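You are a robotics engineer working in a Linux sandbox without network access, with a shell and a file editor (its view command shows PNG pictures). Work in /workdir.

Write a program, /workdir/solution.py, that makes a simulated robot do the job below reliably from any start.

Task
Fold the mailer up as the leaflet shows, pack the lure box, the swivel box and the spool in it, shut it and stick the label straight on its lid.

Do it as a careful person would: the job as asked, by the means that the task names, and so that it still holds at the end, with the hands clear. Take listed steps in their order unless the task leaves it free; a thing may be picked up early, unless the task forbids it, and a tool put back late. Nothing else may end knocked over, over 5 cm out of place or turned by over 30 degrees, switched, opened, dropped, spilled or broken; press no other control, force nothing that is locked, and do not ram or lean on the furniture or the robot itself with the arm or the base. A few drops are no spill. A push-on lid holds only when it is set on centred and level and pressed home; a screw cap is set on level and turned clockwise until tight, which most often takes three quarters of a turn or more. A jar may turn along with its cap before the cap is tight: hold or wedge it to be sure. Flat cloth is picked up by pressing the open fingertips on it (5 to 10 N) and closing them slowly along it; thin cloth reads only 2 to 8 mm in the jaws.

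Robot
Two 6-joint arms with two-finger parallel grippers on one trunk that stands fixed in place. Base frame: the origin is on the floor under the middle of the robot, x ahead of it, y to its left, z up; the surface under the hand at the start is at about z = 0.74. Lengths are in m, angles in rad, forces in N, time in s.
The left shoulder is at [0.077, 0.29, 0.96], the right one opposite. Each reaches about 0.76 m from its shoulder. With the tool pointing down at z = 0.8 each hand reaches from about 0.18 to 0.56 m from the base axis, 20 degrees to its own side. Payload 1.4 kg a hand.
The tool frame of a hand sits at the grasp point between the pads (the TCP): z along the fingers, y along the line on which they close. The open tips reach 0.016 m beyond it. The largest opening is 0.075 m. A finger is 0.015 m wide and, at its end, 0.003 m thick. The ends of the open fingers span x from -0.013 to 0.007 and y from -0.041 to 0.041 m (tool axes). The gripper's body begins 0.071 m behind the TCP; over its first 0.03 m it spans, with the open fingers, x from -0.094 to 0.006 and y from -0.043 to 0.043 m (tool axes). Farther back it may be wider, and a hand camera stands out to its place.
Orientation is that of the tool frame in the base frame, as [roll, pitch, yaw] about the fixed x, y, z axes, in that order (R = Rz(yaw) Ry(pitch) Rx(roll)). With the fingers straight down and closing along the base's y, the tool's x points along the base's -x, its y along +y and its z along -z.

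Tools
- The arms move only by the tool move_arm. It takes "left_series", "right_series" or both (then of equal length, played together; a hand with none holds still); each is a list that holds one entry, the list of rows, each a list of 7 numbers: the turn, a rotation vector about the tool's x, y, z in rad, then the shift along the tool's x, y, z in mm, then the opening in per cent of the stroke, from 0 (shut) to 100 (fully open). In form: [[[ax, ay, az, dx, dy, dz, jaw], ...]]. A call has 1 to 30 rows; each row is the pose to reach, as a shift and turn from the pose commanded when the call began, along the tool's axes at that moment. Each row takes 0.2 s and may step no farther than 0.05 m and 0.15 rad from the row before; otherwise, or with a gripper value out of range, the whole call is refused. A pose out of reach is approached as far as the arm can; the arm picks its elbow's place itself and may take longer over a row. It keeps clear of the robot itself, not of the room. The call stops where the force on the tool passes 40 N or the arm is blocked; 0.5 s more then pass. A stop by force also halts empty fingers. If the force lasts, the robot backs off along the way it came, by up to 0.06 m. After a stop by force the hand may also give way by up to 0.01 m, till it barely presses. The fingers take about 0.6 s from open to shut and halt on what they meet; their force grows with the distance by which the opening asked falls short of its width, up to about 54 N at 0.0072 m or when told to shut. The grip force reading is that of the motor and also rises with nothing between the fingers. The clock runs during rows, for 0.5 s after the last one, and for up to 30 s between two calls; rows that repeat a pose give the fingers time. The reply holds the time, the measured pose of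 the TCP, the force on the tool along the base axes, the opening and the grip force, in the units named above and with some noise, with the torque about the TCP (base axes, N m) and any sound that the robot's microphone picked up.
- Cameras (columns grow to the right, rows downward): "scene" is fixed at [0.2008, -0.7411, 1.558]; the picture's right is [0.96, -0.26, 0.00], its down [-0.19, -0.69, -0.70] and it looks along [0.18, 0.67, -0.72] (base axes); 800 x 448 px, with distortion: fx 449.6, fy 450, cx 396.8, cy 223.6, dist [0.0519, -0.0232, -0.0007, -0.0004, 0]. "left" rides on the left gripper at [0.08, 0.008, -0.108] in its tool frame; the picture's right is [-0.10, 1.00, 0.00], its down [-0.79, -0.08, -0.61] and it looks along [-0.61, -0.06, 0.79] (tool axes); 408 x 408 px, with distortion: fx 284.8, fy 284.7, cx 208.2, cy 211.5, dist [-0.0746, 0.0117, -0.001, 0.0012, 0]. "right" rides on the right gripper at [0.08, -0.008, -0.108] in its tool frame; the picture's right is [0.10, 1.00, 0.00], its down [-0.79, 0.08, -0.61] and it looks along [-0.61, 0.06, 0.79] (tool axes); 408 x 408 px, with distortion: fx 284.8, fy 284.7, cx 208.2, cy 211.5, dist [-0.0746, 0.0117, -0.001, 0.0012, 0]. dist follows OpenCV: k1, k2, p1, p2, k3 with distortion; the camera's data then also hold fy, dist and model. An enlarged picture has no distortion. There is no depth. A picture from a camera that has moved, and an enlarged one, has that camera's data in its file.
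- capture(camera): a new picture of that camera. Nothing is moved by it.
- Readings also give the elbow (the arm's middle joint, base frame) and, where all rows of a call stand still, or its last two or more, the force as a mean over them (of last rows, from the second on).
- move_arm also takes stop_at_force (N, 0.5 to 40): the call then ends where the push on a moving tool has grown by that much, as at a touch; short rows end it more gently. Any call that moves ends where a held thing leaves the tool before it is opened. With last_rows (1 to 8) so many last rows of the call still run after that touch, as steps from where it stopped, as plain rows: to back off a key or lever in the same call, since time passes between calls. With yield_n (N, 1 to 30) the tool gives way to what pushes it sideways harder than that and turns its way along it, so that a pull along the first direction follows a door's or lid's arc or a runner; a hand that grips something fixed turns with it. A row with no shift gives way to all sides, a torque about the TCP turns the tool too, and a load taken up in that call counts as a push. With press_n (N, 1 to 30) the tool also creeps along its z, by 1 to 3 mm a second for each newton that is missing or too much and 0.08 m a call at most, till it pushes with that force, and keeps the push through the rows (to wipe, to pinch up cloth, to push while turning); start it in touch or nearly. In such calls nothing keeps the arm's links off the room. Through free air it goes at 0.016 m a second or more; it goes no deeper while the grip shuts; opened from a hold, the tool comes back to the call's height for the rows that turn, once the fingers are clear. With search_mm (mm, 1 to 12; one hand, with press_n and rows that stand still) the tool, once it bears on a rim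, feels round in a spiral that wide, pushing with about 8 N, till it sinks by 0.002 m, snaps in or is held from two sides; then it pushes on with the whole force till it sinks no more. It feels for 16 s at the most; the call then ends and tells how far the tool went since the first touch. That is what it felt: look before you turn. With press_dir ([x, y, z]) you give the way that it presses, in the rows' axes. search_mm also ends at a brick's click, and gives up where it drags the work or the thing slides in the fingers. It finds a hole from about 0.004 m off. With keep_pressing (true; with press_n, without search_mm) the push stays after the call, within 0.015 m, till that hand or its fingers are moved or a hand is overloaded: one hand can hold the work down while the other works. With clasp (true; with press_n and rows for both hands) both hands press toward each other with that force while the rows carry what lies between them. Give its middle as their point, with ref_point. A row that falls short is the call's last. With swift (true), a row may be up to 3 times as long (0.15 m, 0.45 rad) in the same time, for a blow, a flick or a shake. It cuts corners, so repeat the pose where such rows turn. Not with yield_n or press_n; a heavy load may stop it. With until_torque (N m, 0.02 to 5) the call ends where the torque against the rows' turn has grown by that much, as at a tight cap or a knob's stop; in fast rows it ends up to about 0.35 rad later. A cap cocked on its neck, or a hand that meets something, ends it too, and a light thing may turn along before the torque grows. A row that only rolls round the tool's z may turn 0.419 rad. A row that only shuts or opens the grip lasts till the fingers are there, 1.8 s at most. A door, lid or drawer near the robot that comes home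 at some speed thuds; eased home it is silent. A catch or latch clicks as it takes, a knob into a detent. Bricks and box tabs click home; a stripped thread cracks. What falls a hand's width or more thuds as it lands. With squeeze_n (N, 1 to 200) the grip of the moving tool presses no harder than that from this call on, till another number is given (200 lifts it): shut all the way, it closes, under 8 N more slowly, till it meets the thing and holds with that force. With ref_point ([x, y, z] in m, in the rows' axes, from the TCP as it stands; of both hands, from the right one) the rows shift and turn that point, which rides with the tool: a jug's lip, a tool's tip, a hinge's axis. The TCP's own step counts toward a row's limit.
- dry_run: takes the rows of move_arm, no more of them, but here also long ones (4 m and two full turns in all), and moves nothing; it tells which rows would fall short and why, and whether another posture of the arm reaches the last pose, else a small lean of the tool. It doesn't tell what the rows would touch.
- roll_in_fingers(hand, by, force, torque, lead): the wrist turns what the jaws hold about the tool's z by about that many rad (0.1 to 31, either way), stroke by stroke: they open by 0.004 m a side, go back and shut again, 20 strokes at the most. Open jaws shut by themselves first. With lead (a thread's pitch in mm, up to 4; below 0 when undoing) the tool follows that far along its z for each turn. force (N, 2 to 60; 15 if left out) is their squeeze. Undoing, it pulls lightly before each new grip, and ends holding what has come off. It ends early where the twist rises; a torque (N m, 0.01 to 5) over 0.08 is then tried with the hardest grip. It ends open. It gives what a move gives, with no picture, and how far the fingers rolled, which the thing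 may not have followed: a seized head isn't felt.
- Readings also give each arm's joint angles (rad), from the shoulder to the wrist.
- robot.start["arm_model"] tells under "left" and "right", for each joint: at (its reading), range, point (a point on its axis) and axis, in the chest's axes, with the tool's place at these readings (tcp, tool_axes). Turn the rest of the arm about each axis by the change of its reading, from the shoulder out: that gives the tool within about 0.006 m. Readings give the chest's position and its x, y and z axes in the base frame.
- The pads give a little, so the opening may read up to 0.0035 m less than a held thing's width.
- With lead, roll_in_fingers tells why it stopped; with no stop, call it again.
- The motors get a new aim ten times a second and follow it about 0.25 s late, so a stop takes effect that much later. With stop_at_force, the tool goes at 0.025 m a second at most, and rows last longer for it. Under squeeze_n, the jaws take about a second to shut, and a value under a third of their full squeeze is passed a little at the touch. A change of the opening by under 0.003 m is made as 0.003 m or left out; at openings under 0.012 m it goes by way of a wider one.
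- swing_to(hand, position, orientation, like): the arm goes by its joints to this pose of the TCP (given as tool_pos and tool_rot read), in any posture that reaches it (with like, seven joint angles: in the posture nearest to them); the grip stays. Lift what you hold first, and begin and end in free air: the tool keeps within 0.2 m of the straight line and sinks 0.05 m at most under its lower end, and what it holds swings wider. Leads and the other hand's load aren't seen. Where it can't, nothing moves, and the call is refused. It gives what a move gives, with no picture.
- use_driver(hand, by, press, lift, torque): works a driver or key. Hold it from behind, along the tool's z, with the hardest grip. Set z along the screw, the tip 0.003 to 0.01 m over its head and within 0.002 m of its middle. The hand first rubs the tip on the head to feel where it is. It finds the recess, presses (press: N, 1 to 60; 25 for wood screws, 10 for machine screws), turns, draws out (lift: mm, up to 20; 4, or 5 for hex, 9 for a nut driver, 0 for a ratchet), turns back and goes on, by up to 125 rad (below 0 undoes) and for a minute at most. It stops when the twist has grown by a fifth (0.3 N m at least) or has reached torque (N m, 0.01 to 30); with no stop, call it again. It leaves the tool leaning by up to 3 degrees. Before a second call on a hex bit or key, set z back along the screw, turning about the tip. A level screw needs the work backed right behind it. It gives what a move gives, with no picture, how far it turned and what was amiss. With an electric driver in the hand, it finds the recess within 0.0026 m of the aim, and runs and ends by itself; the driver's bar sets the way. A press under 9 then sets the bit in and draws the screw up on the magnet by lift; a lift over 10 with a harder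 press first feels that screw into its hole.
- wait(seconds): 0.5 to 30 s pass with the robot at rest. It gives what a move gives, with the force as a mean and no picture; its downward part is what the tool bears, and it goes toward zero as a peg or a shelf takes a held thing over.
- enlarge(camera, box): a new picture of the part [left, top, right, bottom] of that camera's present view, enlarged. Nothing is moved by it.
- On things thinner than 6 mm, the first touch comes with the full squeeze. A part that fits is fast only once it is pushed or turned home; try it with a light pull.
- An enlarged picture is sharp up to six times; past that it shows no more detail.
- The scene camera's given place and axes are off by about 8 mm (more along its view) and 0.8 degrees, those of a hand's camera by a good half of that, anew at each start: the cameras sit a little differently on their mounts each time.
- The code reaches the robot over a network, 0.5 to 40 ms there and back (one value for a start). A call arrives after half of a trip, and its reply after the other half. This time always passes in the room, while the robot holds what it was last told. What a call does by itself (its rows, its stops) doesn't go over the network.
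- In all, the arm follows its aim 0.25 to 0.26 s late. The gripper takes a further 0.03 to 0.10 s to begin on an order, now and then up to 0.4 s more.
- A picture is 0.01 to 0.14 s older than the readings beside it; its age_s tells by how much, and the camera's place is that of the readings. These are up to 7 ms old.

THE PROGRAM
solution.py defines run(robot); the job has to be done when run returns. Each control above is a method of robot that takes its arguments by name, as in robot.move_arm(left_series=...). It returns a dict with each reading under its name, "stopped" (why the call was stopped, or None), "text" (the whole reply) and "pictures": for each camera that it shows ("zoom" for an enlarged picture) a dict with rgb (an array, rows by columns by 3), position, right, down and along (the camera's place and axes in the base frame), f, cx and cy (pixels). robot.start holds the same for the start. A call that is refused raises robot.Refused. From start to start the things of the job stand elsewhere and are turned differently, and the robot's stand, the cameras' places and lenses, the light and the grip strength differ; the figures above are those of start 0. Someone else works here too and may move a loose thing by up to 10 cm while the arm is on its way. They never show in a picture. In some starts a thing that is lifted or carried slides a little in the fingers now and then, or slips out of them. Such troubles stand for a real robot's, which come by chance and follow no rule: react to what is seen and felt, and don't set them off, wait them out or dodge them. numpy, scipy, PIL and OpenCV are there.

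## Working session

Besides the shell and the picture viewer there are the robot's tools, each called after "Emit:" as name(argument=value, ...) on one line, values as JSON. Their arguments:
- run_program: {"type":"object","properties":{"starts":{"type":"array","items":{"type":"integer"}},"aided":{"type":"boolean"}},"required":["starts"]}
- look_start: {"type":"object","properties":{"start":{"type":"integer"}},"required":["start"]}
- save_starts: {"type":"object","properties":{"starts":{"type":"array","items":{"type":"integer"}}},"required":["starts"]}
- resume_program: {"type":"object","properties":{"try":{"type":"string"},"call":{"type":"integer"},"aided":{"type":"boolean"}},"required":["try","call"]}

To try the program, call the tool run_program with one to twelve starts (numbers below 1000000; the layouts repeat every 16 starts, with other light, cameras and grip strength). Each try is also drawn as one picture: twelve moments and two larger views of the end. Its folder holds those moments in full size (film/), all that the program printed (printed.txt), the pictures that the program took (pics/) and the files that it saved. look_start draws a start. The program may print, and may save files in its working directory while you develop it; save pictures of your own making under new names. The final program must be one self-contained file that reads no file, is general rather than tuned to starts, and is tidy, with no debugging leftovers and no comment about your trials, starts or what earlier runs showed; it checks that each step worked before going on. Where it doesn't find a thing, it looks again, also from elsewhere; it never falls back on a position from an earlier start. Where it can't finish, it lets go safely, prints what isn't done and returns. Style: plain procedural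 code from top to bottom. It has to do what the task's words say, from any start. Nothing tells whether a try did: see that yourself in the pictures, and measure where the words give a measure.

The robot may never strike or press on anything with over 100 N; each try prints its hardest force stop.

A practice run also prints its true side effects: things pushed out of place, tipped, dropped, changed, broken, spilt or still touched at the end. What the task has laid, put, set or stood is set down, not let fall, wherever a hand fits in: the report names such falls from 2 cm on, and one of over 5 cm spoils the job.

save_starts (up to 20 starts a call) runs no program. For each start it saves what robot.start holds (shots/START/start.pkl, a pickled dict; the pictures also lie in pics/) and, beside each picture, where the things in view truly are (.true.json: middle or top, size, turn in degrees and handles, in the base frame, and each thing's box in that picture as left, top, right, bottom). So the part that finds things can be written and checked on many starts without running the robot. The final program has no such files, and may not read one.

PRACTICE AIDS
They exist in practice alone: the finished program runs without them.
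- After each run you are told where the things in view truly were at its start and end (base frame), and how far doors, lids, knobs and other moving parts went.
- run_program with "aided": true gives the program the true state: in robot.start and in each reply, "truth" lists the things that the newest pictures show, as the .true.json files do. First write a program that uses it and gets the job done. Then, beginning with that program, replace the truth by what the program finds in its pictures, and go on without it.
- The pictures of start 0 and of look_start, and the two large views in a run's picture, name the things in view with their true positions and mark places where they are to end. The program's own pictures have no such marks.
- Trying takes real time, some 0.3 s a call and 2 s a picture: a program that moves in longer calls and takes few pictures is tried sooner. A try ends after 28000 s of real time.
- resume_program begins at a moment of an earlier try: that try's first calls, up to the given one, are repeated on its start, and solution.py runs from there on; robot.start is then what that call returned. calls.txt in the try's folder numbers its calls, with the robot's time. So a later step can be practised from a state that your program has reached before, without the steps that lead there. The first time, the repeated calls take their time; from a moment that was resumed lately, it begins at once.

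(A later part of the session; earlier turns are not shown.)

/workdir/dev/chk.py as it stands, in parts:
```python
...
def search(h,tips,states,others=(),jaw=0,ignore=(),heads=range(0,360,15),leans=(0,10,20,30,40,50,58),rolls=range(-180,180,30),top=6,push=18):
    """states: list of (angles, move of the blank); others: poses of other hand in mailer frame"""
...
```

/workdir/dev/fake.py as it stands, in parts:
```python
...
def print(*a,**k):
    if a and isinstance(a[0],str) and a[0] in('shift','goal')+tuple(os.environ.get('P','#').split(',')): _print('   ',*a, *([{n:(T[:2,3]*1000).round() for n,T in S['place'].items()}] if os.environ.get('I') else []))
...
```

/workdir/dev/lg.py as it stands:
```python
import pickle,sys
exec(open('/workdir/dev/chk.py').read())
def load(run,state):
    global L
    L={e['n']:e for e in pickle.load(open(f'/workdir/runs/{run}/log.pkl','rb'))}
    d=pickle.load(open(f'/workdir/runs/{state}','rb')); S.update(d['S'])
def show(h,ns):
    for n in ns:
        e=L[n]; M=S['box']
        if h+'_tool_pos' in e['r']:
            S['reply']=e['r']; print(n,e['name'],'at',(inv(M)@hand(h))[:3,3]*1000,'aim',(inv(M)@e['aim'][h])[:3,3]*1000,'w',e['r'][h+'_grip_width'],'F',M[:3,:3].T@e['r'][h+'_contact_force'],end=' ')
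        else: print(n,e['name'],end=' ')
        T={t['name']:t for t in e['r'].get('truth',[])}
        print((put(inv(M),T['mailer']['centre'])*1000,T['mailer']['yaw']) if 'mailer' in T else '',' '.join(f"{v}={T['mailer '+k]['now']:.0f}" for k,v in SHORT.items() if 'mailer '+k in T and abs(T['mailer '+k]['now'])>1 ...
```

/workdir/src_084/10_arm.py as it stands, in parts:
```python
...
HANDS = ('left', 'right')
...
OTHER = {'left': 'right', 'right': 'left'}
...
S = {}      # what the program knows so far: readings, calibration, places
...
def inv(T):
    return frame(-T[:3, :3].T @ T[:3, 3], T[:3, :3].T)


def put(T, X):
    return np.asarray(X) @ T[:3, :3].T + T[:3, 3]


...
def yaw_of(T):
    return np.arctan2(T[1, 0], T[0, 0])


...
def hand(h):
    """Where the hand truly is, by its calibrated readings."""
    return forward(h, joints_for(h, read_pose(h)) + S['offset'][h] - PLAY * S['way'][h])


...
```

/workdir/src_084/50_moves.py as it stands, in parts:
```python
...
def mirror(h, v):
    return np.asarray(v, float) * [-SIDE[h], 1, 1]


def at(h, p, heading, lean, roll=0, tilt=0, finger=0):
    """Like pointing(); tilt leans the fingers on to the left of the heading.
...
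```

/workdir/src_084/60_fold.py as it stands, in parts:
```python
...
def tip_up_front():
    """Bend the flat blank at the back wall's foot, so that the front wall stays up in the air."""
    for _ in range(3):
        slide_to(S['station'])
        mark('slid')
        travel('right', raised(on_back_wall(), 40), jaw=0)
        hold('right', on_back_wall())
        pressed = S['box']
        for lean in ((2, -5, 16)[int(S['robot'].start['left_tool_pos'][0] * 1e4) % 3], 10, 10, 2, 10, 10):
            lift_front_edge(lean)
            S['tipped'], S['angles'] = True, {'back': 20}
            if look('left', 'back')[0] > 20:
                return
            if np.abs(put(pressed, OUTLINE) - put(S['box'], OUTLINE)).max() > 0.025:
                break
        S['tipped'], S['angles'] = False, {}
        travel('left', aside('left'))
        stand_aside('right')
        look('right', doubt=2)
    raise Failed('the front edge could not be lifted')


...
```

View /workdir/v/a.jpg

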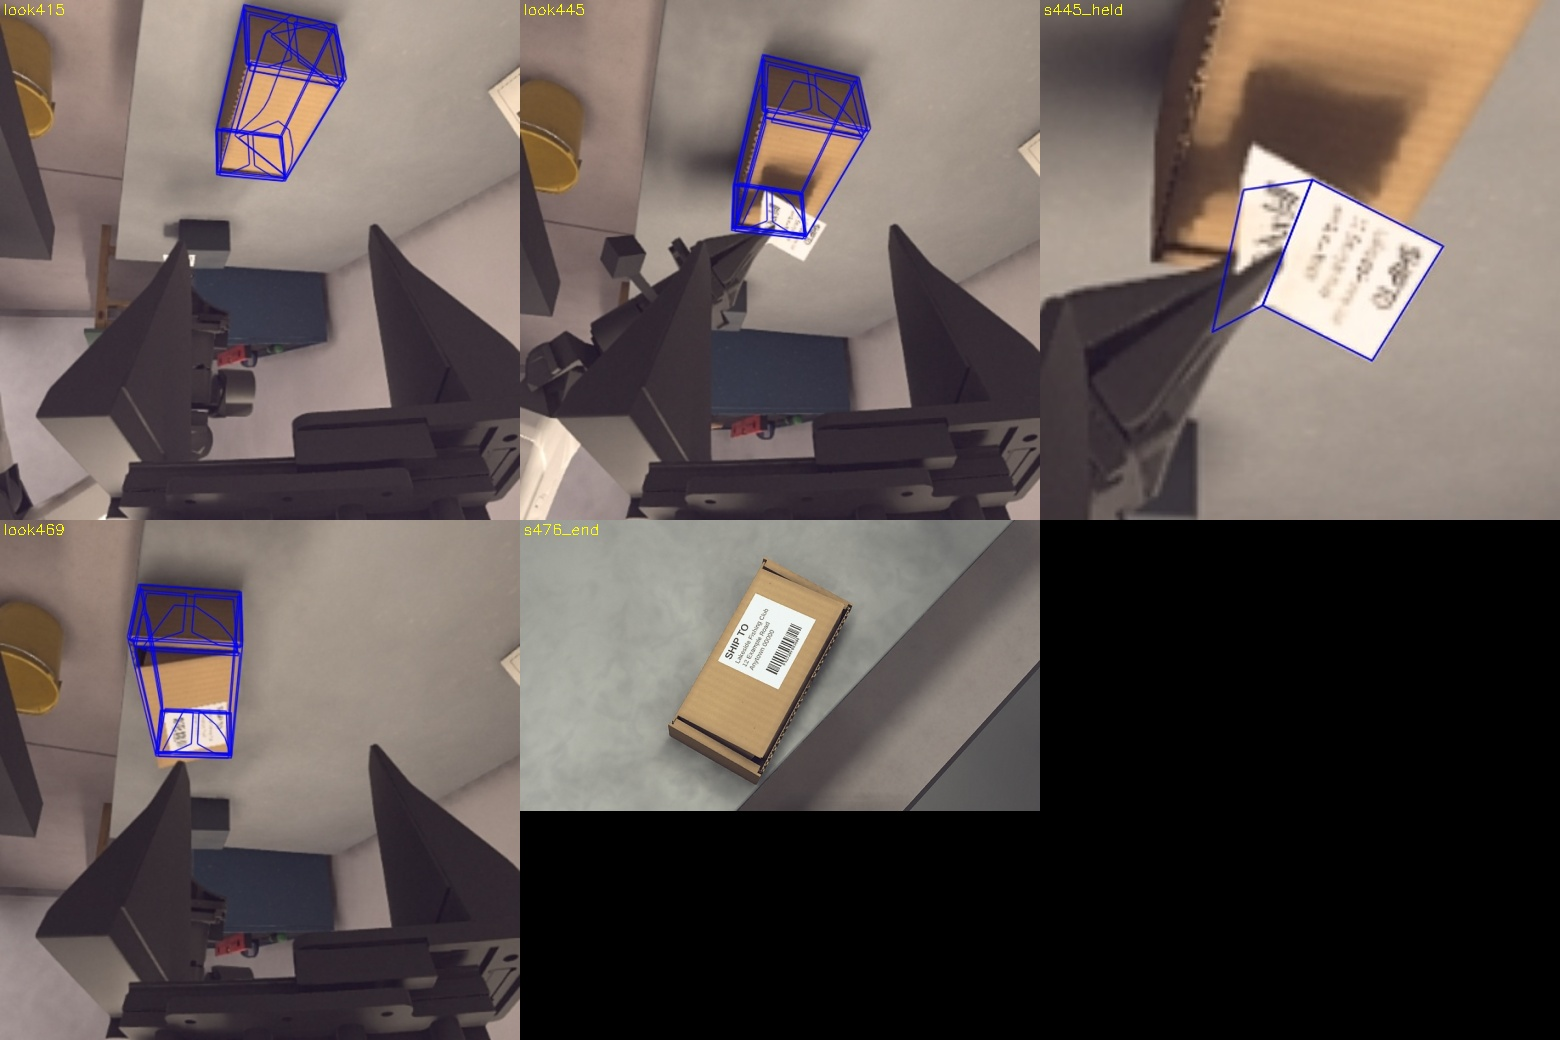

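```bash
cd /workdir; cat > /tmp/a.py <<'E'
exec(open('/workdir/dev/lg.py').read())
np.set_printoptions(precision=0,suppress=True)
import glob,re,os
for d in sorted(glob.glob('/workdir/runs/084_start*')):
    run=d.split('/')[-1]
    if not os.path.exists(d+'/state_D.pkl'): continue
    load(run,run+'/state_D.pkl'); txt=open(d+'/out.txt').read()
    n0=int(re.search(r'== D (\d+)',txt)[1])
    print(run[-2:],re.findall(r'label \(.*?\)',txt),re.findall(r'held label.*',txt),re.findall(r'label at.*',txt)[-1][15:50], 'yaw',round(np.degrees(yaw_of(S['box']))),(S['box'][:2,3]*1000).round())
    for n in range(n0+3,n0+8):
        e=L[n]; r=e['r']; M=S['box']
        if 'left_tool_pos' not in r: continue
        S['reply']=r
        T={t['name']:t for t in r.get('truth',[])}
        o=f"   {n} "
        for h in HANDS: o+=f"{h[0]} {((inv(M)@hand(h))[:3,3]-(inv(M)@e['aim'][h])[:3,3])*1000} "
        o+=f"Fr{M[:3,:3].T@r['right_contact_force']} "
        if 'mailer' in T: o+=f"M{put(inv(M),T['mailer']['centre'])*1000} {T['mailer']['yaw']} Lid {T.get('mailer lid',{}).get('now')} "
        if 'label' in T: o+=f"L{put(inv(M),T['label']['centre'])*1000} "
        if n in (n0+4,n0+5,n0+6): print(o)
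E
python3 /tmp/a.py | cut -c1-230
```

```text
32 ['label (12, 35)'] ['held label [-4.8 -3.1] [ 2.3 42.2 41.8] 1.0'] ([11.2, -0.1, 75. ]), np.float64(-0 yaw -64 [500.  51.]
   396 l [-1. -0. -1.] r [-4.  6. 11.] Fr[ 1.  0. -3.] M[-4.  5.  1.] -64.0 Lid 91.5 L[ 7.  7. 84.] 
   397 l [-1.  0. -1.] r [-2.  1.  1.] Fr[ 1.  3. -3.] M[-4.  5.  1.] -64.0 Lid 91.5 L[10.  6. 74.] 
   398 l [-1.  0. -1.] r [0. 4. 8.] Fr[-1. -1. -2.] M[-4.  5.  1.] -64.0 Lid 91.5 L[10.  6. 74.] 
33 ['label (12, 35)'] ['held label [-11.5  -2.3] [ 2.2 31.6 34.9] 1.0'] ([19.4, -0.5, 75. ]), np.float64(1. yaw -81 [424. -48.]
   440 l [-3. -1. -4.] r [-2.  0.  4.] Fr[-1. -1. -4.] M[-2.  1.  1.] -81.0 Lid 91.5 L[19.  2. 79.] 
   441 l [-3. -1. -4.] r [-0.  1.  3.] Fr[ 0.  3. -2.] M[-2.  1.  1.] -81.0 Lid 91.5 L[20.  2. 75.] 
   442 l [-3. -1. -4.] r [-2.  6. 11.] Fr[-1. -2. -2.] M[-2.  1.  1.] -81.0 Lid 91.5 L[20.  2. 75.] 
35 ['label (12, 35)'] ['held label [-8.7 -2.1] [ 2.8 12.  16.5] 1.0'] ([15.9, -0.3, 75. ]), np.float64(-0 yaw -61 [458.  35.]
   437 l [-2. -1. -4.] r [-2.  6. 15.] Fr[-1. -1. -2.] M[-2.  3.  1.] -61.0 Lid 91.5 L[15.  4. 84.] 
   438 l [-2. -1. -4.] r [-1.  1.  3.] Fr[ 0.  3. -2.] M[-2.  3.  1.] -61.0 Lid 91.5 L[17.  3. 74.] 
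   439 l [-2. -1. -4.] r [ 3.  6. 11.] Fr[-1. -0. -3.] M[-2.  3.  1.] -61.0 Lid 91.5 L[17.  3. 74.] 
36 ['label (22, 35)'] ['held label [-1.2 -0.7] [ 0.7 50.6 48.9] 1.0'] ([10.4, -0.6, 75. ]), np.float64(0. yaw -61 [492.  29.]
   412 l [-0.  0. -1.] r [-3.  1.  3.] Fr[ 1. -1. -3.] M[5. 8. 1.] -61.0 Lid 91.5 L[14.  7. 84.] 
   413 l [ 0.  0. -1.] r [1. 1. 2.] Fr[-0.  4. -2.] M[5. 8. 1.] -61.0 Lid 91.5 L[16.  6. 75.] 
   414 l [ 0.  0. -1.] r [3. 5. 9.] Fr[-1. -1. -2.] M[5. 8. 1.] -61.0 Lid 91.5 L[16.  6. 75.] 
38 ['label (32, 55)'] ['held label [-9.2 -8.4] [-1.5 32.  40.6] 1.0'] ([19.3,  3.3, 75. ]), np.float64(-0 yaw -66 [502.  43.]
   394 l [-2.  1. -0.] r [-1.  3. 14.] Fr[-1. -4. -2.] M[-16.   6.   1.] -64.0 Lid 91.5 L[ 3. 12. 86.] 
   395 l [-2.  1. -0.] r [-3.  2.  4.] Fr[-0.  5. -2.] M[-16.   6.   1.] -64.0 Lid 91.5 L[ 7. 10. 77.] 
   396 l [-2.  1. -0.] r [-2.  5.  4.] Fr[-1. -0. -2.] M[-16.   6.   1.] -64.0 Lid 91.5 L[ 7. 10. 76.] 
39 ['label (12, 35)'] ['held label [-1.6 -0.1] [ 2.8 -4.5 -1.8] 1.0'] ([14.1, -0.7, 75. ]), np.float64(-1 yaw -60 [467.   9.]
   446 l [-1.  1. -2.] r [-1.  4.  9.] Fr[-0. -0. -2.] M[ 7. -0.  1.] -61.0 Lid 91.5 L[21. -0. 84.] 
   447 l [-1.  1. -2.] r [1. 0. 2.] Fr[-1.  4. -2.] M[ 7. -0.  1.] -61.0 Lid 91.5 L[24. -2. 75.] 
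   448 l [-1.  1. -2.] r [1. 3. 6.] Fr[-1. -0. -3.] M[ 7. -0.  1.] -61.0 Lid 91.5 L[24. -2. 75.] 
42 ['label (12, 35)', 'label (12, 35)'] ['held label [-1.4  1. ] [ 2.1 34.8 32.5] 1.0'] ([14.5,  0.2, 75. ]), np.float64(-1 yaw -59 [476. -11.]
   432 l [-1.  1. -3.] r [-1.  1.  3.] Fr[ 1. -1. -4.] M[14. -0.  1.] -62.0 Lid 91.5 L[29. -0. 82.] 
   433 l [-0.  1. -3.] r [-0.  2.  3.] Fr[-0.  4. -2.] M[14. -0.  1.] -62.0 Lid 91.5 L[31. -1. 75.] 
   434 l [-0.  1. -3.] r [2. 4. 7.] Fr[-1. -1. -3.] M[14. -0.  1.] -62.0 Lid 91.5 L[31. -1. 75.] 
43 ['label (12, 35)', 'label (12, 35)'] ['held label [-7.2 -4.9] [ 1.3 44.5 47.7] 1.0'] ([17.9,  3.4, 75. ]), np.float64(0. yaw -63 [482.  37.]
   448 l [-0.  0. -2.] r [1. 6. 8.] Fr[-0. -0. -4.] M[ 6. -5.  1.] -65.0 Lid 91.5 L[26. -1. 84.] 
   449 l [-0.  0. -2.] r [-0.  1.  2.] Fr[ 1.  3. -3.] M[ 6. -5.  1.] -65.0 Lid 91.5 L[27. -2. 75.] 
   450 l [-0.  0. -2.] r [1. 4. 8.] Fr[-1. -1. -2.] M[ 6. -5.  1.] -65.0 Lid 91.5 L[27. -2. 75.] 
44 ['label (12, 35)'] ['held label [-16.1  -4.3] [ 2.9 20.4 25.5] 1.0'] ([19.2,  0.3, 75. ]), np.float64(0. yaw -62 [477.  60.]
   463 l [ 1. -1. -1.] r [ 0.  7. 16.] Fr[ 1. -1. -2.] M[-6.  4.  1.] -61.0 Lid 91.5 L[14.  7. 84.] 
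   464 l [ 1. -1. -1.] r [-1. -0. -0.] Fr[ 2.  4. -3.] M[-6.  4.  1.] -61.0 Lid 91.5 L[17.  5. 75.] 
   465 l [ 1. -1. -1.] r [-2.  4.  6.] Fr[ 0. -1. -2.] M[-6.  4.  1.] -61.0 Lid 91.5 L[17.  5. 75.] 
46 ['label (12, 35)'] ['held label [-9.2 -7.2] [ 2.1 60.2 17.3] 0.87'] ([30.7,  4.8, 75. ]), np.float64(2. yaw -84 [418. -56.]
   452 l [-2. -0. -2.] r [1. 2. 4.] Fr[ 1. -3. -1.] M[-9. 12.  1.] -82.0 Lid 91.5 L[ 9. 16. 82.] 
   453 l [  7. -18.  -2.] r [7. 9. 1.] Fr[-2.  8. -8.] M[  2. -12.   1.] -86.0 Lid 91.5 L[20. -9. 82.] 
   454 l [ 12. -18.   0.] r [ 3. -4. -8.] Fr[-1. -1. -1.] M[ 21. -44.   2.] -85.0 Lid 75.7 L[ 38. -37.  95.] 
```

```bash
cd /workdir; for d in runs/084_start*; do echo -n "${d: -2}: "; awk '/bears/{printf "%s",$2} /look l.*B=/{if(!v){split($NF,a,"/"); printf "→%s  ",a[2]}} /== V/{v=1} /== slid/{printf "| "}' $d/out.txt; echo; done; for d in runs/075_start* runs/074_start*; do echo -n "${d: -2}: "; awk '/bears/{printf "b"} /look l.*B=/{if(!v){split($NF,a,"/"); printf "→%s  ",a[2]}} /== V/{v=1} /== slid/{printf "| "}' $d/out.txt; echo; done; grep -E "^  (bears|top)" runs/084_start{33,35,44}/out.txt | cut -c1-100
```

```text
32: | 2→3  10→31  
33: | 2→0  10→0  10→0  2→2  10→30  
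34: | 2→0  10→0  10→0  2→0  10→1  | 2→1  10→7  10→31  
35: | 2→0  10→29  
36: | -5→-0  10→1  10→31  
38: | 2→2  10→32  
39: | -5→-0  10→1  10→32  
40: | 2→3  10→31  
42: | 16→0  10→2  10→32  
43: | -5→-0  10→1  10→32  
44: | -5→0  10→0  10→0  2→2  10→31  
46: | 2→3  10→31  
17: | b→1  b→30  
18: | b→31  
19: | b→31  
20: | 
21: | b→1  b→31  
23: | b→0  b→0  b→1  b→31  
25: | b→0  b→31  
27: | 
28: | b→0  b→0  b→0  b→0  b→0  | b→0  b→0  b→0  b→8  b→32  
29: | b→0  b→0  b→0  b→32  
30: | b→1  b→32  
31: | b→2  b→31  
t0: 
11: 
14: 
16: 
t4: 
t6: 
t7: 
runs/084_start33/out.txt:  bears 2 [-0.8  4.5  0.9] [ 4.3 -1.4 -1.9]
runs/084_start33/out.txt:  top [ -1.6  -0.9 -12.9]
runs/084_start33/out.txt:  bears 10 [-0.3  3.7  0.7] [ 3.5 -1.2 -1.5]
runs/084_start33/out.txt:  top [ -0.8  -0.7 -14.3]
runs/084_start33/out.txt:  bears 10 [-0.4  4.5  0.6] [ 4.2 -1.5 -1.6]
runs/084_start33/out.txt:  top [ -2.1  -1.6 -13.1]
runs/084_start33/out.txt:  bears 2 [-1.2  4.8  0.4] [ 4.5 -1.6 -2. ]
runs/084_start33/out.txt:  top [  0.    1.  -13.4]
runs/084_start33/out.txt:  bears 10 [-1.3  5.7  1.7] [ 5.3 -2.  -1.5]
runs/084_start33/out.txt:  top [ -1.3  -6.5 -15.8]
runs/084_start35/out.txt:  bears 2 [0.2 1.3 1.4] [ 1.3 -0.3 -2.6]
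runs/084_start35/out.txt:  top [ -2.8  -0.8 -12.2]
runs/084_start35/out.txt:  bears 10 [-1.2  6.8  3.3] [ 6.7 -1.6 -4.8]
runs/084_start35/out.txt:  top [-1.9 -5.3 -8.7]
runs/084_start44/out.txt:  bears -5 [-9.1 40.9  3.3] [40.6 -5.   8.4]
runs/084_start44/out.txt:  top [ -0.8   0.7 -14.9]
runs/084_start44/out.txt:  bears 10 [-0.3  4.7  1.8] [ 4.7 -0.6 -1.2]
runs/084_start44/out.txt:  top [ -2.2   3.3 -10.5]
runs/084_start44/out.txt:  bears 10 [-1.4  5.9  0.7] [ 5.9 -0.8 -1. ]
runs/084_start44/out.txt:  top [  0.1  -1.1 -11.4]
runs/084_start44/out.txt:  bears 2 [-0.1  6.4  0.4] [ 6.4 -1.  -0.9]
runs/084_start44/out.txt:  top [ -0.1  -0.5 -11.4]
runs/084_start44/out.txt:  bears 10 [-2.4  6.2  1.1] [ 6.1 -1.1 -1.1]
runs/084_start44/out.txt:  top [ -0.3  -6.2 -15.2]
```

```bash
cd /workdir; cat src/56_slide.py src/54_items.py src/65_pack.py
```

```text
# ---------------------------------------------------------------- sliding the blank into place
# Two fingertips push it, in opposite corners of its outline.
# They stand as upright as they can: leaning ones jam on the table.

EAR_CORNER, WING_CORNER = np.array([0.1385, 0.055, 0]), np.array([0.0875, 0.2105, 0])
CORNER_PAIRS = [dict(zip(hands, (-EAR_CORNER * [s, 1, 1], opposite * [s, 1, 1])))
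                for opposite in (WING_CORNER, EAR_CORNER) for s in (-1, 1) for hands in (HANDS, HANDS[::-1])]


def in_corners(M, corners, gap=0.006, z=(0, 0)):
    tips = {}
    for h, height in zip(HANDS, z):
        p = put(M, corners[h] + gap * np.sign(corners[h])) + height * UP
        heading, distance = bearing(h, p)
        tips[h] = pointing(p, heading, ramp(distance, (0.25, -3), (0.46, 0), (0.52, 12), (0.64, 40)))
    return tips


def push_cost(M, corners):
    """How awkward it is to push the blank by these corners."""
    tips = in_corners(M, corners)
    margins = [(tips['left'][1, 3] - tips['right'][1, 3] - 0.11) / 3]
    for h, T in tips.items():
        margins += [1.5 * (T[0, 3] - S['front edge'] - 0.008), (0.6 - bearing(h, T[:3, 3])[1]) / 3]
    if min(margins) > -0.03:
        margins += [m for h, T in tips.items() for m in (reach(h, T), clearance(hand_points(T, 0), ITEMS).min())]
    return 0.1 * tightness(margins)


def strokes_along(path):
    """The cheapest way to push the blank along the path: its cost, and the corners and poses of each stroke."""
    plans = [(0, [(corners, [])]) for corners in CORNER_PAIRS]
    for M in path:
        costs = [push_cost(M, corners) for corners in CORNER_PAIRS]
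        plans = [(total + cost, strokes[:-1] + [(strokes[-1][0], strokes[-1][1] + [M])]) for (total, strokes), cost in zip(plans, costs)]
        least, done = min(plans, key=lambda plan: plan[0])
        if len(done[-1][1]) > 3:
            plans = [min(plan, (least + 0.25 + 2 * cost, done + [(corners, [M])]), key=lambda plan: plan[0])
                     for plan, corners, cost in zip(plans, CORNER_PAIRS, costs)]
    return min(plans, key=lambda plan: plan[0])


def can_push(corners, path):
    tips = [in_corners(M, corners) for M in path[:-1:3] + path[-1:]]
    return reachable({h: [t[h] for t in tips] for h in HANDS})


def plan_slide(goal, but):
    """The strokes of a way to the goal on which the blank stays on the table and clear of things."""
    middle = frame([0, 0.03, 0])
    a, b = [np.r_[(M @ middle)[:2, 3], yaw_of(M)] for M in (S['box'], goal)]
    short, ways = wrap(b[2] - a[2]), []
    vias = [(a + b)[:2] / 2] + list(product(S['front edge'] + np.arange(0.1, 0.27, 0.03), np.arange(-0.16, 0.13, 0.04)))
    for angle, via, share in product([short, short - 2 * np.pi * np.sign(short)][:1 + (abs(short) > 2.2)], vias, (0.1, 0.5)):
        knots = np.array([a, [*via, a[2] + share * angle], [*via, a[2] + (1 - share) * angle], [*b[:2], a[2] + angle]])
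        run = np.r_[0, np.cumsum(np.linalg.norm(np.diff(knots, axis=0) * [1, 1, 0.15], axis=1) + 1e-6)]
        path = [flat(*ramp(t, *np.c_[run, knots])) @ inv(middle) for t in np.linspace(0, run[-1], int(run[-1] / 0.01) + 2)]
        gaps = clearance(np.vstack([put(M, OUTLINE) for M in path]), but).reshape(len(path), -1).min(1)
        ways.append((0.05 * tightness(gaps) + run[-1], path))
    plans = []
    for cost, path in sorted(ways, key=lambda way: way[0])[:60]:
        if sum(total < cost for total, _ in plans) < 3:
            pushing, strokes = strokes_along(path)
            plans.append((cost + pushing, strokes))
    plans = [strokes for _, strokes in sorted(plans, key=lambda plan: plan[0])]
    return next((strokes for strokes in plans[:10] if all(can_push(*stroke) for stroke in strokes)), plans[0])


def push_blank(corners, path):
    def both(stops, step):
        count = max(len(line(S['aim'][h], stops[h], step)) for h in HANDS)
        length = {h: np.linalg.norm(stops[h][:3, 3] - S['aim'][h][:3, 3]) + 1e-6 for h in HANDS}
        return play({h: line(S['aim'][h], stops[h], length[h] / (count - 0.01)) + [stops[h]] for h in HANDS})

    above = in_corners(path[0], corners, 0.009, (0.045, 0.045))
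    need(play({h: arc(h, S['aim'][h], above[h]) for h in HANDS}, {h: 0 for h in HANDS}))
    both(in_corners(path[0], corners, 0.009, (0.012, 0.012)), 0.02)
    both(in_corners(path[0], corners, 0.009, (-0.005, -0.005)), 0.004)
    z = np.array([hand(h)[2, 3] - TABLE for h in HANDS])
    tips = [in_corners(path[0], corners, gap, z) for gap in (0.009, 0.005, 0, -0.004, -0.006)]
    tips += [in_corners(M, corners, -0.006, z) for M in path + path[-1:]]
    steps = {h: np.diff([t[h][:3, 3] for t in tips[:1] + tips], axis=0) for h in HANDS}
    drag = {h: [*(2 * d / (np.linalg.norm(d, axis=1)[:, None] + 0.001) - 2.5 * UP)] for h, d in steps.items()}
    if play({h: [t[h] for t in tips + tips[-1:] * 3] for h in HANDS}, push={h: drag[h] + [-UP, -0.5 * UP] for h in HANDS}):
        print('  touch', z * 1000, [miss(h) for h in HANDS])
        S['box'] = path[-1]
        apart = in_corners(path[-1], corners, 0.008, z + 0.002)
        play({h: line(S['aim'][h], apart[h], 0.01) + [apart[h]] for h in HANDS}, push={h: np.zeros(3) for h in HANDS})
    play({h: line(S['aim'][h], raised(S['aim'][h], 60)) for h in HANDS})


def slide_to(goal):
    """Slide the blank near enough to the goal for its front wall to be lifted and taken."""
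    for stroke in range(8):
        error = np.abs(put(goal, OUTLINE) - put(S['box'], OUTLINE)).max()
        print('  slide', round(error * 1000), round(1000 * ease(front_poses())), round(1000 * past_edge(S['box'])))
        if error < 0.008 + 0.002 * stroke or (error < 0.035 + 0.004 * stroke and ease(front_poses()) > 0.01 - 0.001 * stroke
                                              and abs(past_edge(S['box']) + 0.002) > 0.01):
            return
        push_blank(*plan_slide(goal, ())[0])
        travel('left', aside('left'))
        look('right', doubt=2)
    raise Failed('the blank did not slide into place')


def front_poses():
    """The farthest poses of lifting and taking the front wall."""
    return ([('right', on_back_wall(), 0)] + [('left', at_front_edge(angle, 9), 100) for angle in (0, 25, 50, 80)]
            + [('left', fork('left', 34, 34, radius, -22, 80), 80) for radius in (94, 41)])


def taking_poses(h):
    return [(h, fork(h, 86, 0, 96, -21, 55), 55), (h, fork(h, 90, 0, 41, 0, 0), 0)]


def ear_poses(h):
    return [(h, T, 0) for T in (at(h, [156, 100, 6], 164, 52, -90), at(h, [122, 100, 6], 164, 52, -90), behind_back_ear(h, 125, 28),
                                backed(before_front_ear(h, 0, 82, -16), 70), before_front_ear(h, 175, 82))]


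def side_poses(h):
    return ([(h, shifted(on_side(h, *ramp(0, *ROLL)), along(h, 0.018 * EX)), 0)]
            + [(h, on_side(h, *ramp(t, *ROLL)), 60) for t in (9, 22, 31, 45)])


def back_poses():
    return [('right', behind_lid('right', angle, out), 0) for angle, out in ((22, 100), (22, 0), (58, 0), (80, 0), (98, 0))]


def folding_poses():
    return front_poses() + back_poses() + [pose for h in HANDS for pose in taking_poses(h) + ear_poses(h) + side_poses(h)]


def past_edge(M):
    """How far the blank's front edge is from the table's, where a finger is to lift it."""
    return put(M, [-0.034, -0.1205, 0])[0] - S['front edge']


def make_ready(overview):
    """Choose a place where both hands can fold the blank, and get the items out of the way."""
    map_table(overview)
    for name in ITEMS:
        if name not in S['place']:
            S['place'][name] = seek('left', name)
    if 'feeder' not in S['place']:
        S['place']['feeder'] = seek('right', 'label', FEEDER_TOP)
        travel('right', parked('right'))
    goal = best_place(folding_poses(), {}, (-102, -92, -82), ITEMS, lambda M: tightness(abs(past_edge(M) + 0.002) - 0.01))
    hands = [hand_points(goal @ inv(S['box']) @ T, jaw) for _, T, jaw in folding_poses()]
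    used = [X[X[:, 2] < TABLE + 0.035] for X in hands]
    for corners, path in plan_slide(goal, ITEMS):
        used += [put(M, slab) for M in path for slab in SLABS.values()]
        used += [T[:3, 3] + block((-12, 12), (-12, 12), (0,)) for M in path for T in in_corners(M, corners).values()]
    print('goal', goal[:2, 3] * 1000, np.degrees(yaw_of(goal)), S['front edge'], S['left edge'])
    clear_table(distances_from(used))
    travel('left', aside('left'))
    look('right', doubt=2)
    S['station'] = goal


# ---------------------------------------------------------------- picking up and setting down

PACK_LEAN = {'swivel box': 34, 'spool': 34, 'lure box': 22}


def opening_for(name):
    return min(SIZES[name][1] + 28, 75) / 0.75


def item_grasp(P, lean, tilt=0, skew=0):
    """The left hand's pose across an item that lies at P, leaning along the item's x."""
    return P @ pointing([0, 0, 0.007], skew, lean) @ frame(R=turn(0, np.radians(tilt)))


def grasp_margin(name, T):
    """How much room the left hand has to look at an item and to take it at this pose."""
    gap = clearance(hand_points(T, opening_for(name)), (name,)).min()
    return min(gap + 0.01, *(reach('left', X) for X in (T, raised(T, 45), backed(T, 70))))


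def choose_grasp(name):
    """The easiest way to take an item: its margin, the item's turn about its middle, and item_grasp's figures."""
    turns = np.radians(np.arange(0, 360, 20) if name == 'spool' else [0, 180])
    slants = [(0, 0)] if name == 'spool' else product((0, -10, 10), (0, -12, 12, -22, 22, -32, 32))
    return max((min(grasp_margin(name, item_grasp(S['place'][name] @ flat(0, 0, yaw, 0), lean, tilt, skew)), 0.03)
                - 0.0006 * (abs(tilt) + abs(skew)) - 0.0004 * abs(lean - PACK_LEAN[name]), yaw, (lean, tilt, skew))
               for tilt, skew in slants for yaw in turns for lean in (0, 11, 22, 34, 42))


def release(name):
    """Open the fingers a little, and no farther than there is room for."""
    opening = SIZES[name][1] + 9
    width = 1000 * grip('left', opening / 0.75, squeeze_n=200)
    if width < opening - 2.5:
        grip('left', max(width - 2, SIZES[name][1] + 2) / 0.75)


def pick(name, figures):
    """Take an item that lies at its noted place. Returns the hand's pose in the item's frame, or None if it was missed."""
    h, P = 'left', S['place'][name]
    ready = raised(backed(item_grasp(P, *figures), 70), 20)
    travel(h, ready, ready, jaw=100)
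    seen = find_best([picture(h)], name)
    if seen is None:
        seen = seek(h, name, near=P)
        travel(h, ready)
    turned = 0 if name == 'spool' else wrap(yaw_of(seen) - yaw_of(P), np.pi)
    S['place'][name] = flat(*seen[:2, 3], yaw_of(P) + turned)
    if np.linalg.norm(seen[:2, 3] - P[:2, 3]) > 0.025 or abs(turned) > 0.2:
        return None
    T = item_grasp(S['place'][name], *figures)
    go(h, raised(T, 32), jaw=opening_for(name), rest=1)
    go(h, *[raised(T, mm) for mm in (22, 13, 6, 1, -3, -6, -9)], rest=1)
    felt = miss(h)[2] - 5
    _, tilt, skew = np.abs(np.radians(figures))
    if felt < 6 + 35 * np.sin(tilt):
        T = raised(T, felt - 5)
        go(h, T, rest=1)
        width = grip(h, 0, squeeze_n=28)
        print('  pick', name, figures, 'felt', felt, 'width', width, miss(h))
        if SIZES[name][1] - 5 < 1000 * width < SIZES[name][1] / np.cos(skew) + 12 * np.tan(skew) + 5:
            return inv(S['place'][name]) @ T
    grip(h, opening_for(name), squeeze_n=200)
    go(h, raised(T, 50))
    return None


def set_aside(name, busy):
    """Move an item to where it is out of the way and easy to take for packing."""
    h = 'left'
    _, yaw, figures = choose_grasp(name)
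    P = S['place'][name] = S['place'][name] @ flat(0, 0, yaw, 0)
    points, held = studded(solid(name)), inv(P) @ item_grasp(P, *figures[:2])
    spots = []
    for x, y in product(np.arange(S['front edge'] + 0.04, 0.72, 0.02), np.arange(0.06, S['left edge'] - 0.03, 0.02)):
        for turned in (0, -25, 25, -50, 50) if sample(busy, cells([[x, y, 0]]))[0] > 0.025 else ():
            Q = flat(x, y, np.radians(bearing(h, [x, y])[0] + turned))
            X = put(Q, points)
            margins = [sample(busy, cells(X)).min() - 0.012, clearance(X, (name,)).min() - 0.015, X[:, 0].min() - S['front edge']]
            if min(margins) > -0.01:
                margins += [grasp_margin(name, Q @ held), grasp_margin(name, item_grasp(Q, PACK_LEAN[name]))]
                spots.append((tightness(margins) + np.linalg.norm(Q[:2, 3] - P[:2, 3]) + 0.001 * abs(turned), Q))
    need(spots, f'there is no room for the {name}')
    Q = min(spots, key=lambda spot: spot[0])[1]
    if pick(name, figures) is None:
        return
    if move(h, raised(S['aim'][h], 45)) and play({h: arc(h, S['aim'][h], raised(Q @ held, 40))}):
        move(h, raised(Q @ held, -5), step=0.008, rest=1)
    S['place'][name] = flat(*(S['aim'][h] @ inv(held))[:2, 3], yaw_of(Q))
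    grip(h, opening_for(name), squeeze_n=200)
    go(h, raised(S['aim'][h], 50))


def distances_from(point_sets):
    return CELL * distances(filled(GRID.shape, [cells(X) for X in point_sets if len(X)]))


def clear_table(busy):
    """Set aside the items that lie in the way; busy holds the distances from the space that must stay free."""
    for _ in range(8):
        in_way = [name for name in ITEMS if sample(busy, cells(put(S['place'][name], studded(solid(name))))).min() < 0.014]
        if not in_way:
            break
        name = max(in_way, key=lambda name: choose_grasp(name)[0])
        set_aside(name, busy)
        S['place'][name] = seek('left', name, near=S['place'][name])


# ---------------------------------------------------------------- packing

def packing_pose(name):
    """The two small items lie side by side on the floor, the lure box on top of them."""
    if name == 'lure box':
        return at('left', [0, 5, 24], 180, PACK_LEAN[name], 0, -10)
    return at('left', [31 if name == 'swivel box' else -28, 6, 11], 90, PACK_LEAN[name])


def gate_for(name):
    """Beside the mailer, in front of the lid's wing and higher than the side wall."""
    T = packing_pose(name)
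    return shifted(T, along('left', [0.25, -0.02, TABLE + 0.12 - T[2, 3]]))


def packing_poses():
    return [('left', T, 60) for name in ITEMS for gate in [gate_for(name)]
            for T in (packing_pose(name), raised(gate, -65), shifted(gate, along('left', -0.25 * EX)))]


def packing_cost(M):
    """How tight it gets between the wrist's motor and the upright lid with the mailer at M."""
    motors = [wrist_motor('left', M @ inv(S['box']) @ packing_pose(name)) for name in ITEMS]
    return tightness(0.01 - put(inv(M), motors)[:, 1])


def is_packed(name):
    heading = np.degrees(yaw_of(S['box']))
    pic = view('left', put(S['box'], [0, -0.01, 0.02]), heading + np.array([15, 30, 45]), (10, 18, 26), 0.37, 0.55)
    inside = shade(pic, [put(S['box'], block((-80, 80), (-42, 42), (10, 35)))])
    area = np.sum((colour_of(pic, name) > 0.5) & (inside > 0))
    print('  packed', name, area)
    return area > 80


def carry_in(name):
    """Carry the item low, in front of the lid and its wings, over the side wall and down. Failing that, put it back."""
    h, goal, gate, taken = 'left', packing_pose(name), gate_for(name), S['aim']['left']
    lifted, low, over = raised(taken, 45), raised(gate, -65), shifted(gate, along(h, -0.25 * EX))
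    wide = [shifted(low, along(h, [x, y, 0])) for x, y in ((0, 0), (0.01, 0.07), (0.03, 0.13), (0.06, 0.1))]
    if move(h, lifted):
        via = max(wide, key=lambda via: min(way_room(h, via, low), 0.02))
        way = (arc(h, lifted, via) + arc(h, via, low) + lines(low, [low, low, gate, over] + [raised(goal, 80)] * 3)
               + lines(raised(goal, 80), [raised(goal, 16)] * 2, 0.009) + lines(raised(goal, 16), [goal, goal], 0.004))
        play({h: way})
        print('  set down', name, miss(h))
        here = hand(h)[:3, 3]
        if np.linalg.norm(here - goal[:3, 3]) < 0.02:
            release(name)
            go(h, raised(goal, 75), over, step=0.015)
            go(h, gate)
            return
        play({h: way[np.argmin([np.linalg.norm(T[:3, 3] - here) for T in way])::-1] + [lifted]})
    if 1000 * S['reply']['left_grip_width'] > SIZES[name][1] - 8:
        move(h, raised(taken, -5), step=0.008, rest=1)
        grip(h, opening_for(name), squeeze_n=200)
    go(h, raised(taken, 60), jaw=opening_for(name), squeeze_n=200)


def pack(name):
    look('left', doubt=1.5)
    S['place']['open mailer'] = S['box']
    for _ in range(7):
        margin, yaw, figures = choose_grasp(name)
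        if margin < 0.005 or figures[1:] != (0, 0) or abs(figures[0] - PACK_LEAN[name]) > 12:
            set_aside(name, distances_from([put(S['box'], block((-200, 200), (-200, 100), (0,)))]))
        else:
            S['place'][name] = S['place'][name] @ flat(0, 0, yaw, 0)
            if pick(name, figures) is not None:
                carry_in(name)
                if is_packed(name):
                    del S['place'][name], S['place']['open mailer']
                    return
        S['place'][name] = seek('left', name, near=S['place'][name])
    raise Failed(f'the {name} could not be packed')
```

```bash
cd /workdir; cat > /tmp/a.py <<'E'
exec(open('/workdir/dev/lg.py').read())
np.set_printoptions(precision=0,suppress=True)
import glob,re,os
for d in sorted(glob.glob('/workdir/runs/084_start*')+glob.glob('/workdir/runs/075_start*')):
    run=d.split('/')[-1]
    if not os.path.exists(d+'/state_E2.pkl'): continue
    txt=open(d+'/out.txt').read(); o=run
    for (n,rest),h,st in zip(re.findall(r'\[(\d+)\] front ear top(.*)',txt),('right','left'),('P','E2')):
        load(run,run+f'/state_{st}.pkl'); M=S['box']; n=int(n)
        e=L[n-1]; S['reply']=e['r']; m=mirror(h,((inv(M)@hand(h))[:3,3]-(inv(M)@e['aim'][h])[:3,3])*1000)
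        wall=(inv(M)@hand(OTHER[h]))[:3,3]*1000
        o+=f" | {h[0]} miss {m} rel {((inv(M)@hand(h))[1,3]*1000-wall[1]):.1f} {re.findall(h[0]+'fe=(.?[0-9]+)',rest)}"
    print(o)
E
python3 /tmp/a.py | cut -c1-230; sed -n 1,60p src/20_cam.py | grep -n -A14 "def view_pose"; grep -n -A16 "def view_pose" src/*.py
```

```text
075_start17 | r miss [-2. -1.  1.] rel 17.6 ['167'] | l miss [ 5. -2. -2.] rel 2.1 ['170']
075_start18 | r miss [-4. -2.  2.] rel 15.6 ['167'] | l miss [6. 1. 1.] rel 8.4 ['167']
075_start19 | r miss [-5. -0.  4.] rel 16.0 ['167'] | l miss [ 7.  2. -1.] rel 4.9 ['168']
075_start21 | r miss [-0. -3. -0.] rel 16.9 ['167'] | l miss [3. 1. 1.] rel 8.6 ['166']
075_start23 | r miss [-5. -0.  4.] rel 23.8 ['172'] | l miss [ 4. -1. -1.] rel 3.6 ['168']
075_start25 | r miss [-4. -2.  2.] rel 14.1 ['167'] | l miss [6. 3. 1.] rel 12.0 ['165']
075_start28 | r miss [-6. -1.  6.] rel 6.0 ['169'] | l miss [ 7.  2. -0.] rel 4.8 ['169']
075_start29 | r miss [-2.  0.  2.] rel 13.6 ['167'] | l miss [ 7.  4. -1.] rel 9.4 ['166']
075_start30 | r miss [2. 2. 0.] rel 26.2 ['165'] | l miss [-1.  1.  3.] rel 9.0 ['166']
075_start31 | r miss [0. 1. 1.] rel 18.9 ['166'] | l miss [ 1. -0. -0.] rel 9.8 ['166']
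084_start32 | r miss [-4. -2.  3.] rel 15.5 ['168'] | l miss [6. 0. 0.] rel 9.6 ['166']
084_start33 | r miss [1. 0. 2.] rel 14.4 ['167'] | l miss [ 9.  1. -2.] rel 3.0 ['170']
084_start34 | r miss [-2. -1.  2.] rel 16.2 ['167'] | l miss [-0. -5. -0.] rel 4.7 ['12']
084_start35 | r miss [-5. -3.  4.] rel 14.8 ['168'] | l miss [ 7. -0. -1.] rel 4.6 ['168']
084_start36 | r miss [-4. -3.  2.] rel 12.9 ['168'] | l miss [7. 2. 1.] rel 10.8 ['166']
084_start38 | r miss [-3. -1.  3.] rel 15.4 ['166'] | l miss [ 4.  0. -0.] rel 9.8 ['166']
084_start39 | r miss [-1. -0.  2.] rel 15.4 ['167'] | l miss [3. 1. 0.] rel 9.2 ['166']
084_start40 | r miss [ 8.  2. -3.] rel 17.8 ['164'] | l miss [ 3. -1.  0.] rel 7.8 ['166']
084_start42 | r miss [ 1. -2. -1.] rel 14.4 ['166'] | l miss [ 4.  0. -0.] rel 7.2 ['167']
084_start43 | r miss [-2.  1.  5.] rel -1.9 ['168'] | l miss [ 2.  6. -3.] rel 12.4 []
084_start44 | r miss [-6. -2.  6.] rel 1.6 ['170'] | l miss [8. 3. 1.] rel 5.1 ['169']
084_start46 | r miss [-3. -1.  0.] rel 17.6 ['166'] | l miss [ 7.  2. -1.] rel 8.7 ['167']
src/20_cam.py:166:def view_pose(h, target, heading, lean, roll, distance, up=0.1):
src/20_cam.py-167-    """The hand's pose at which the target shows above the fingertips: `up` from the picture's middle, as a slope."""
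src/20_cam.py-168-    T = pointing([0, 0, 0], heading, lean, roll)
src/20_cam.py-169-    return shifted(T, target - put(T @ MOUNT[h], distance * unit([0, -up, 1])))
```

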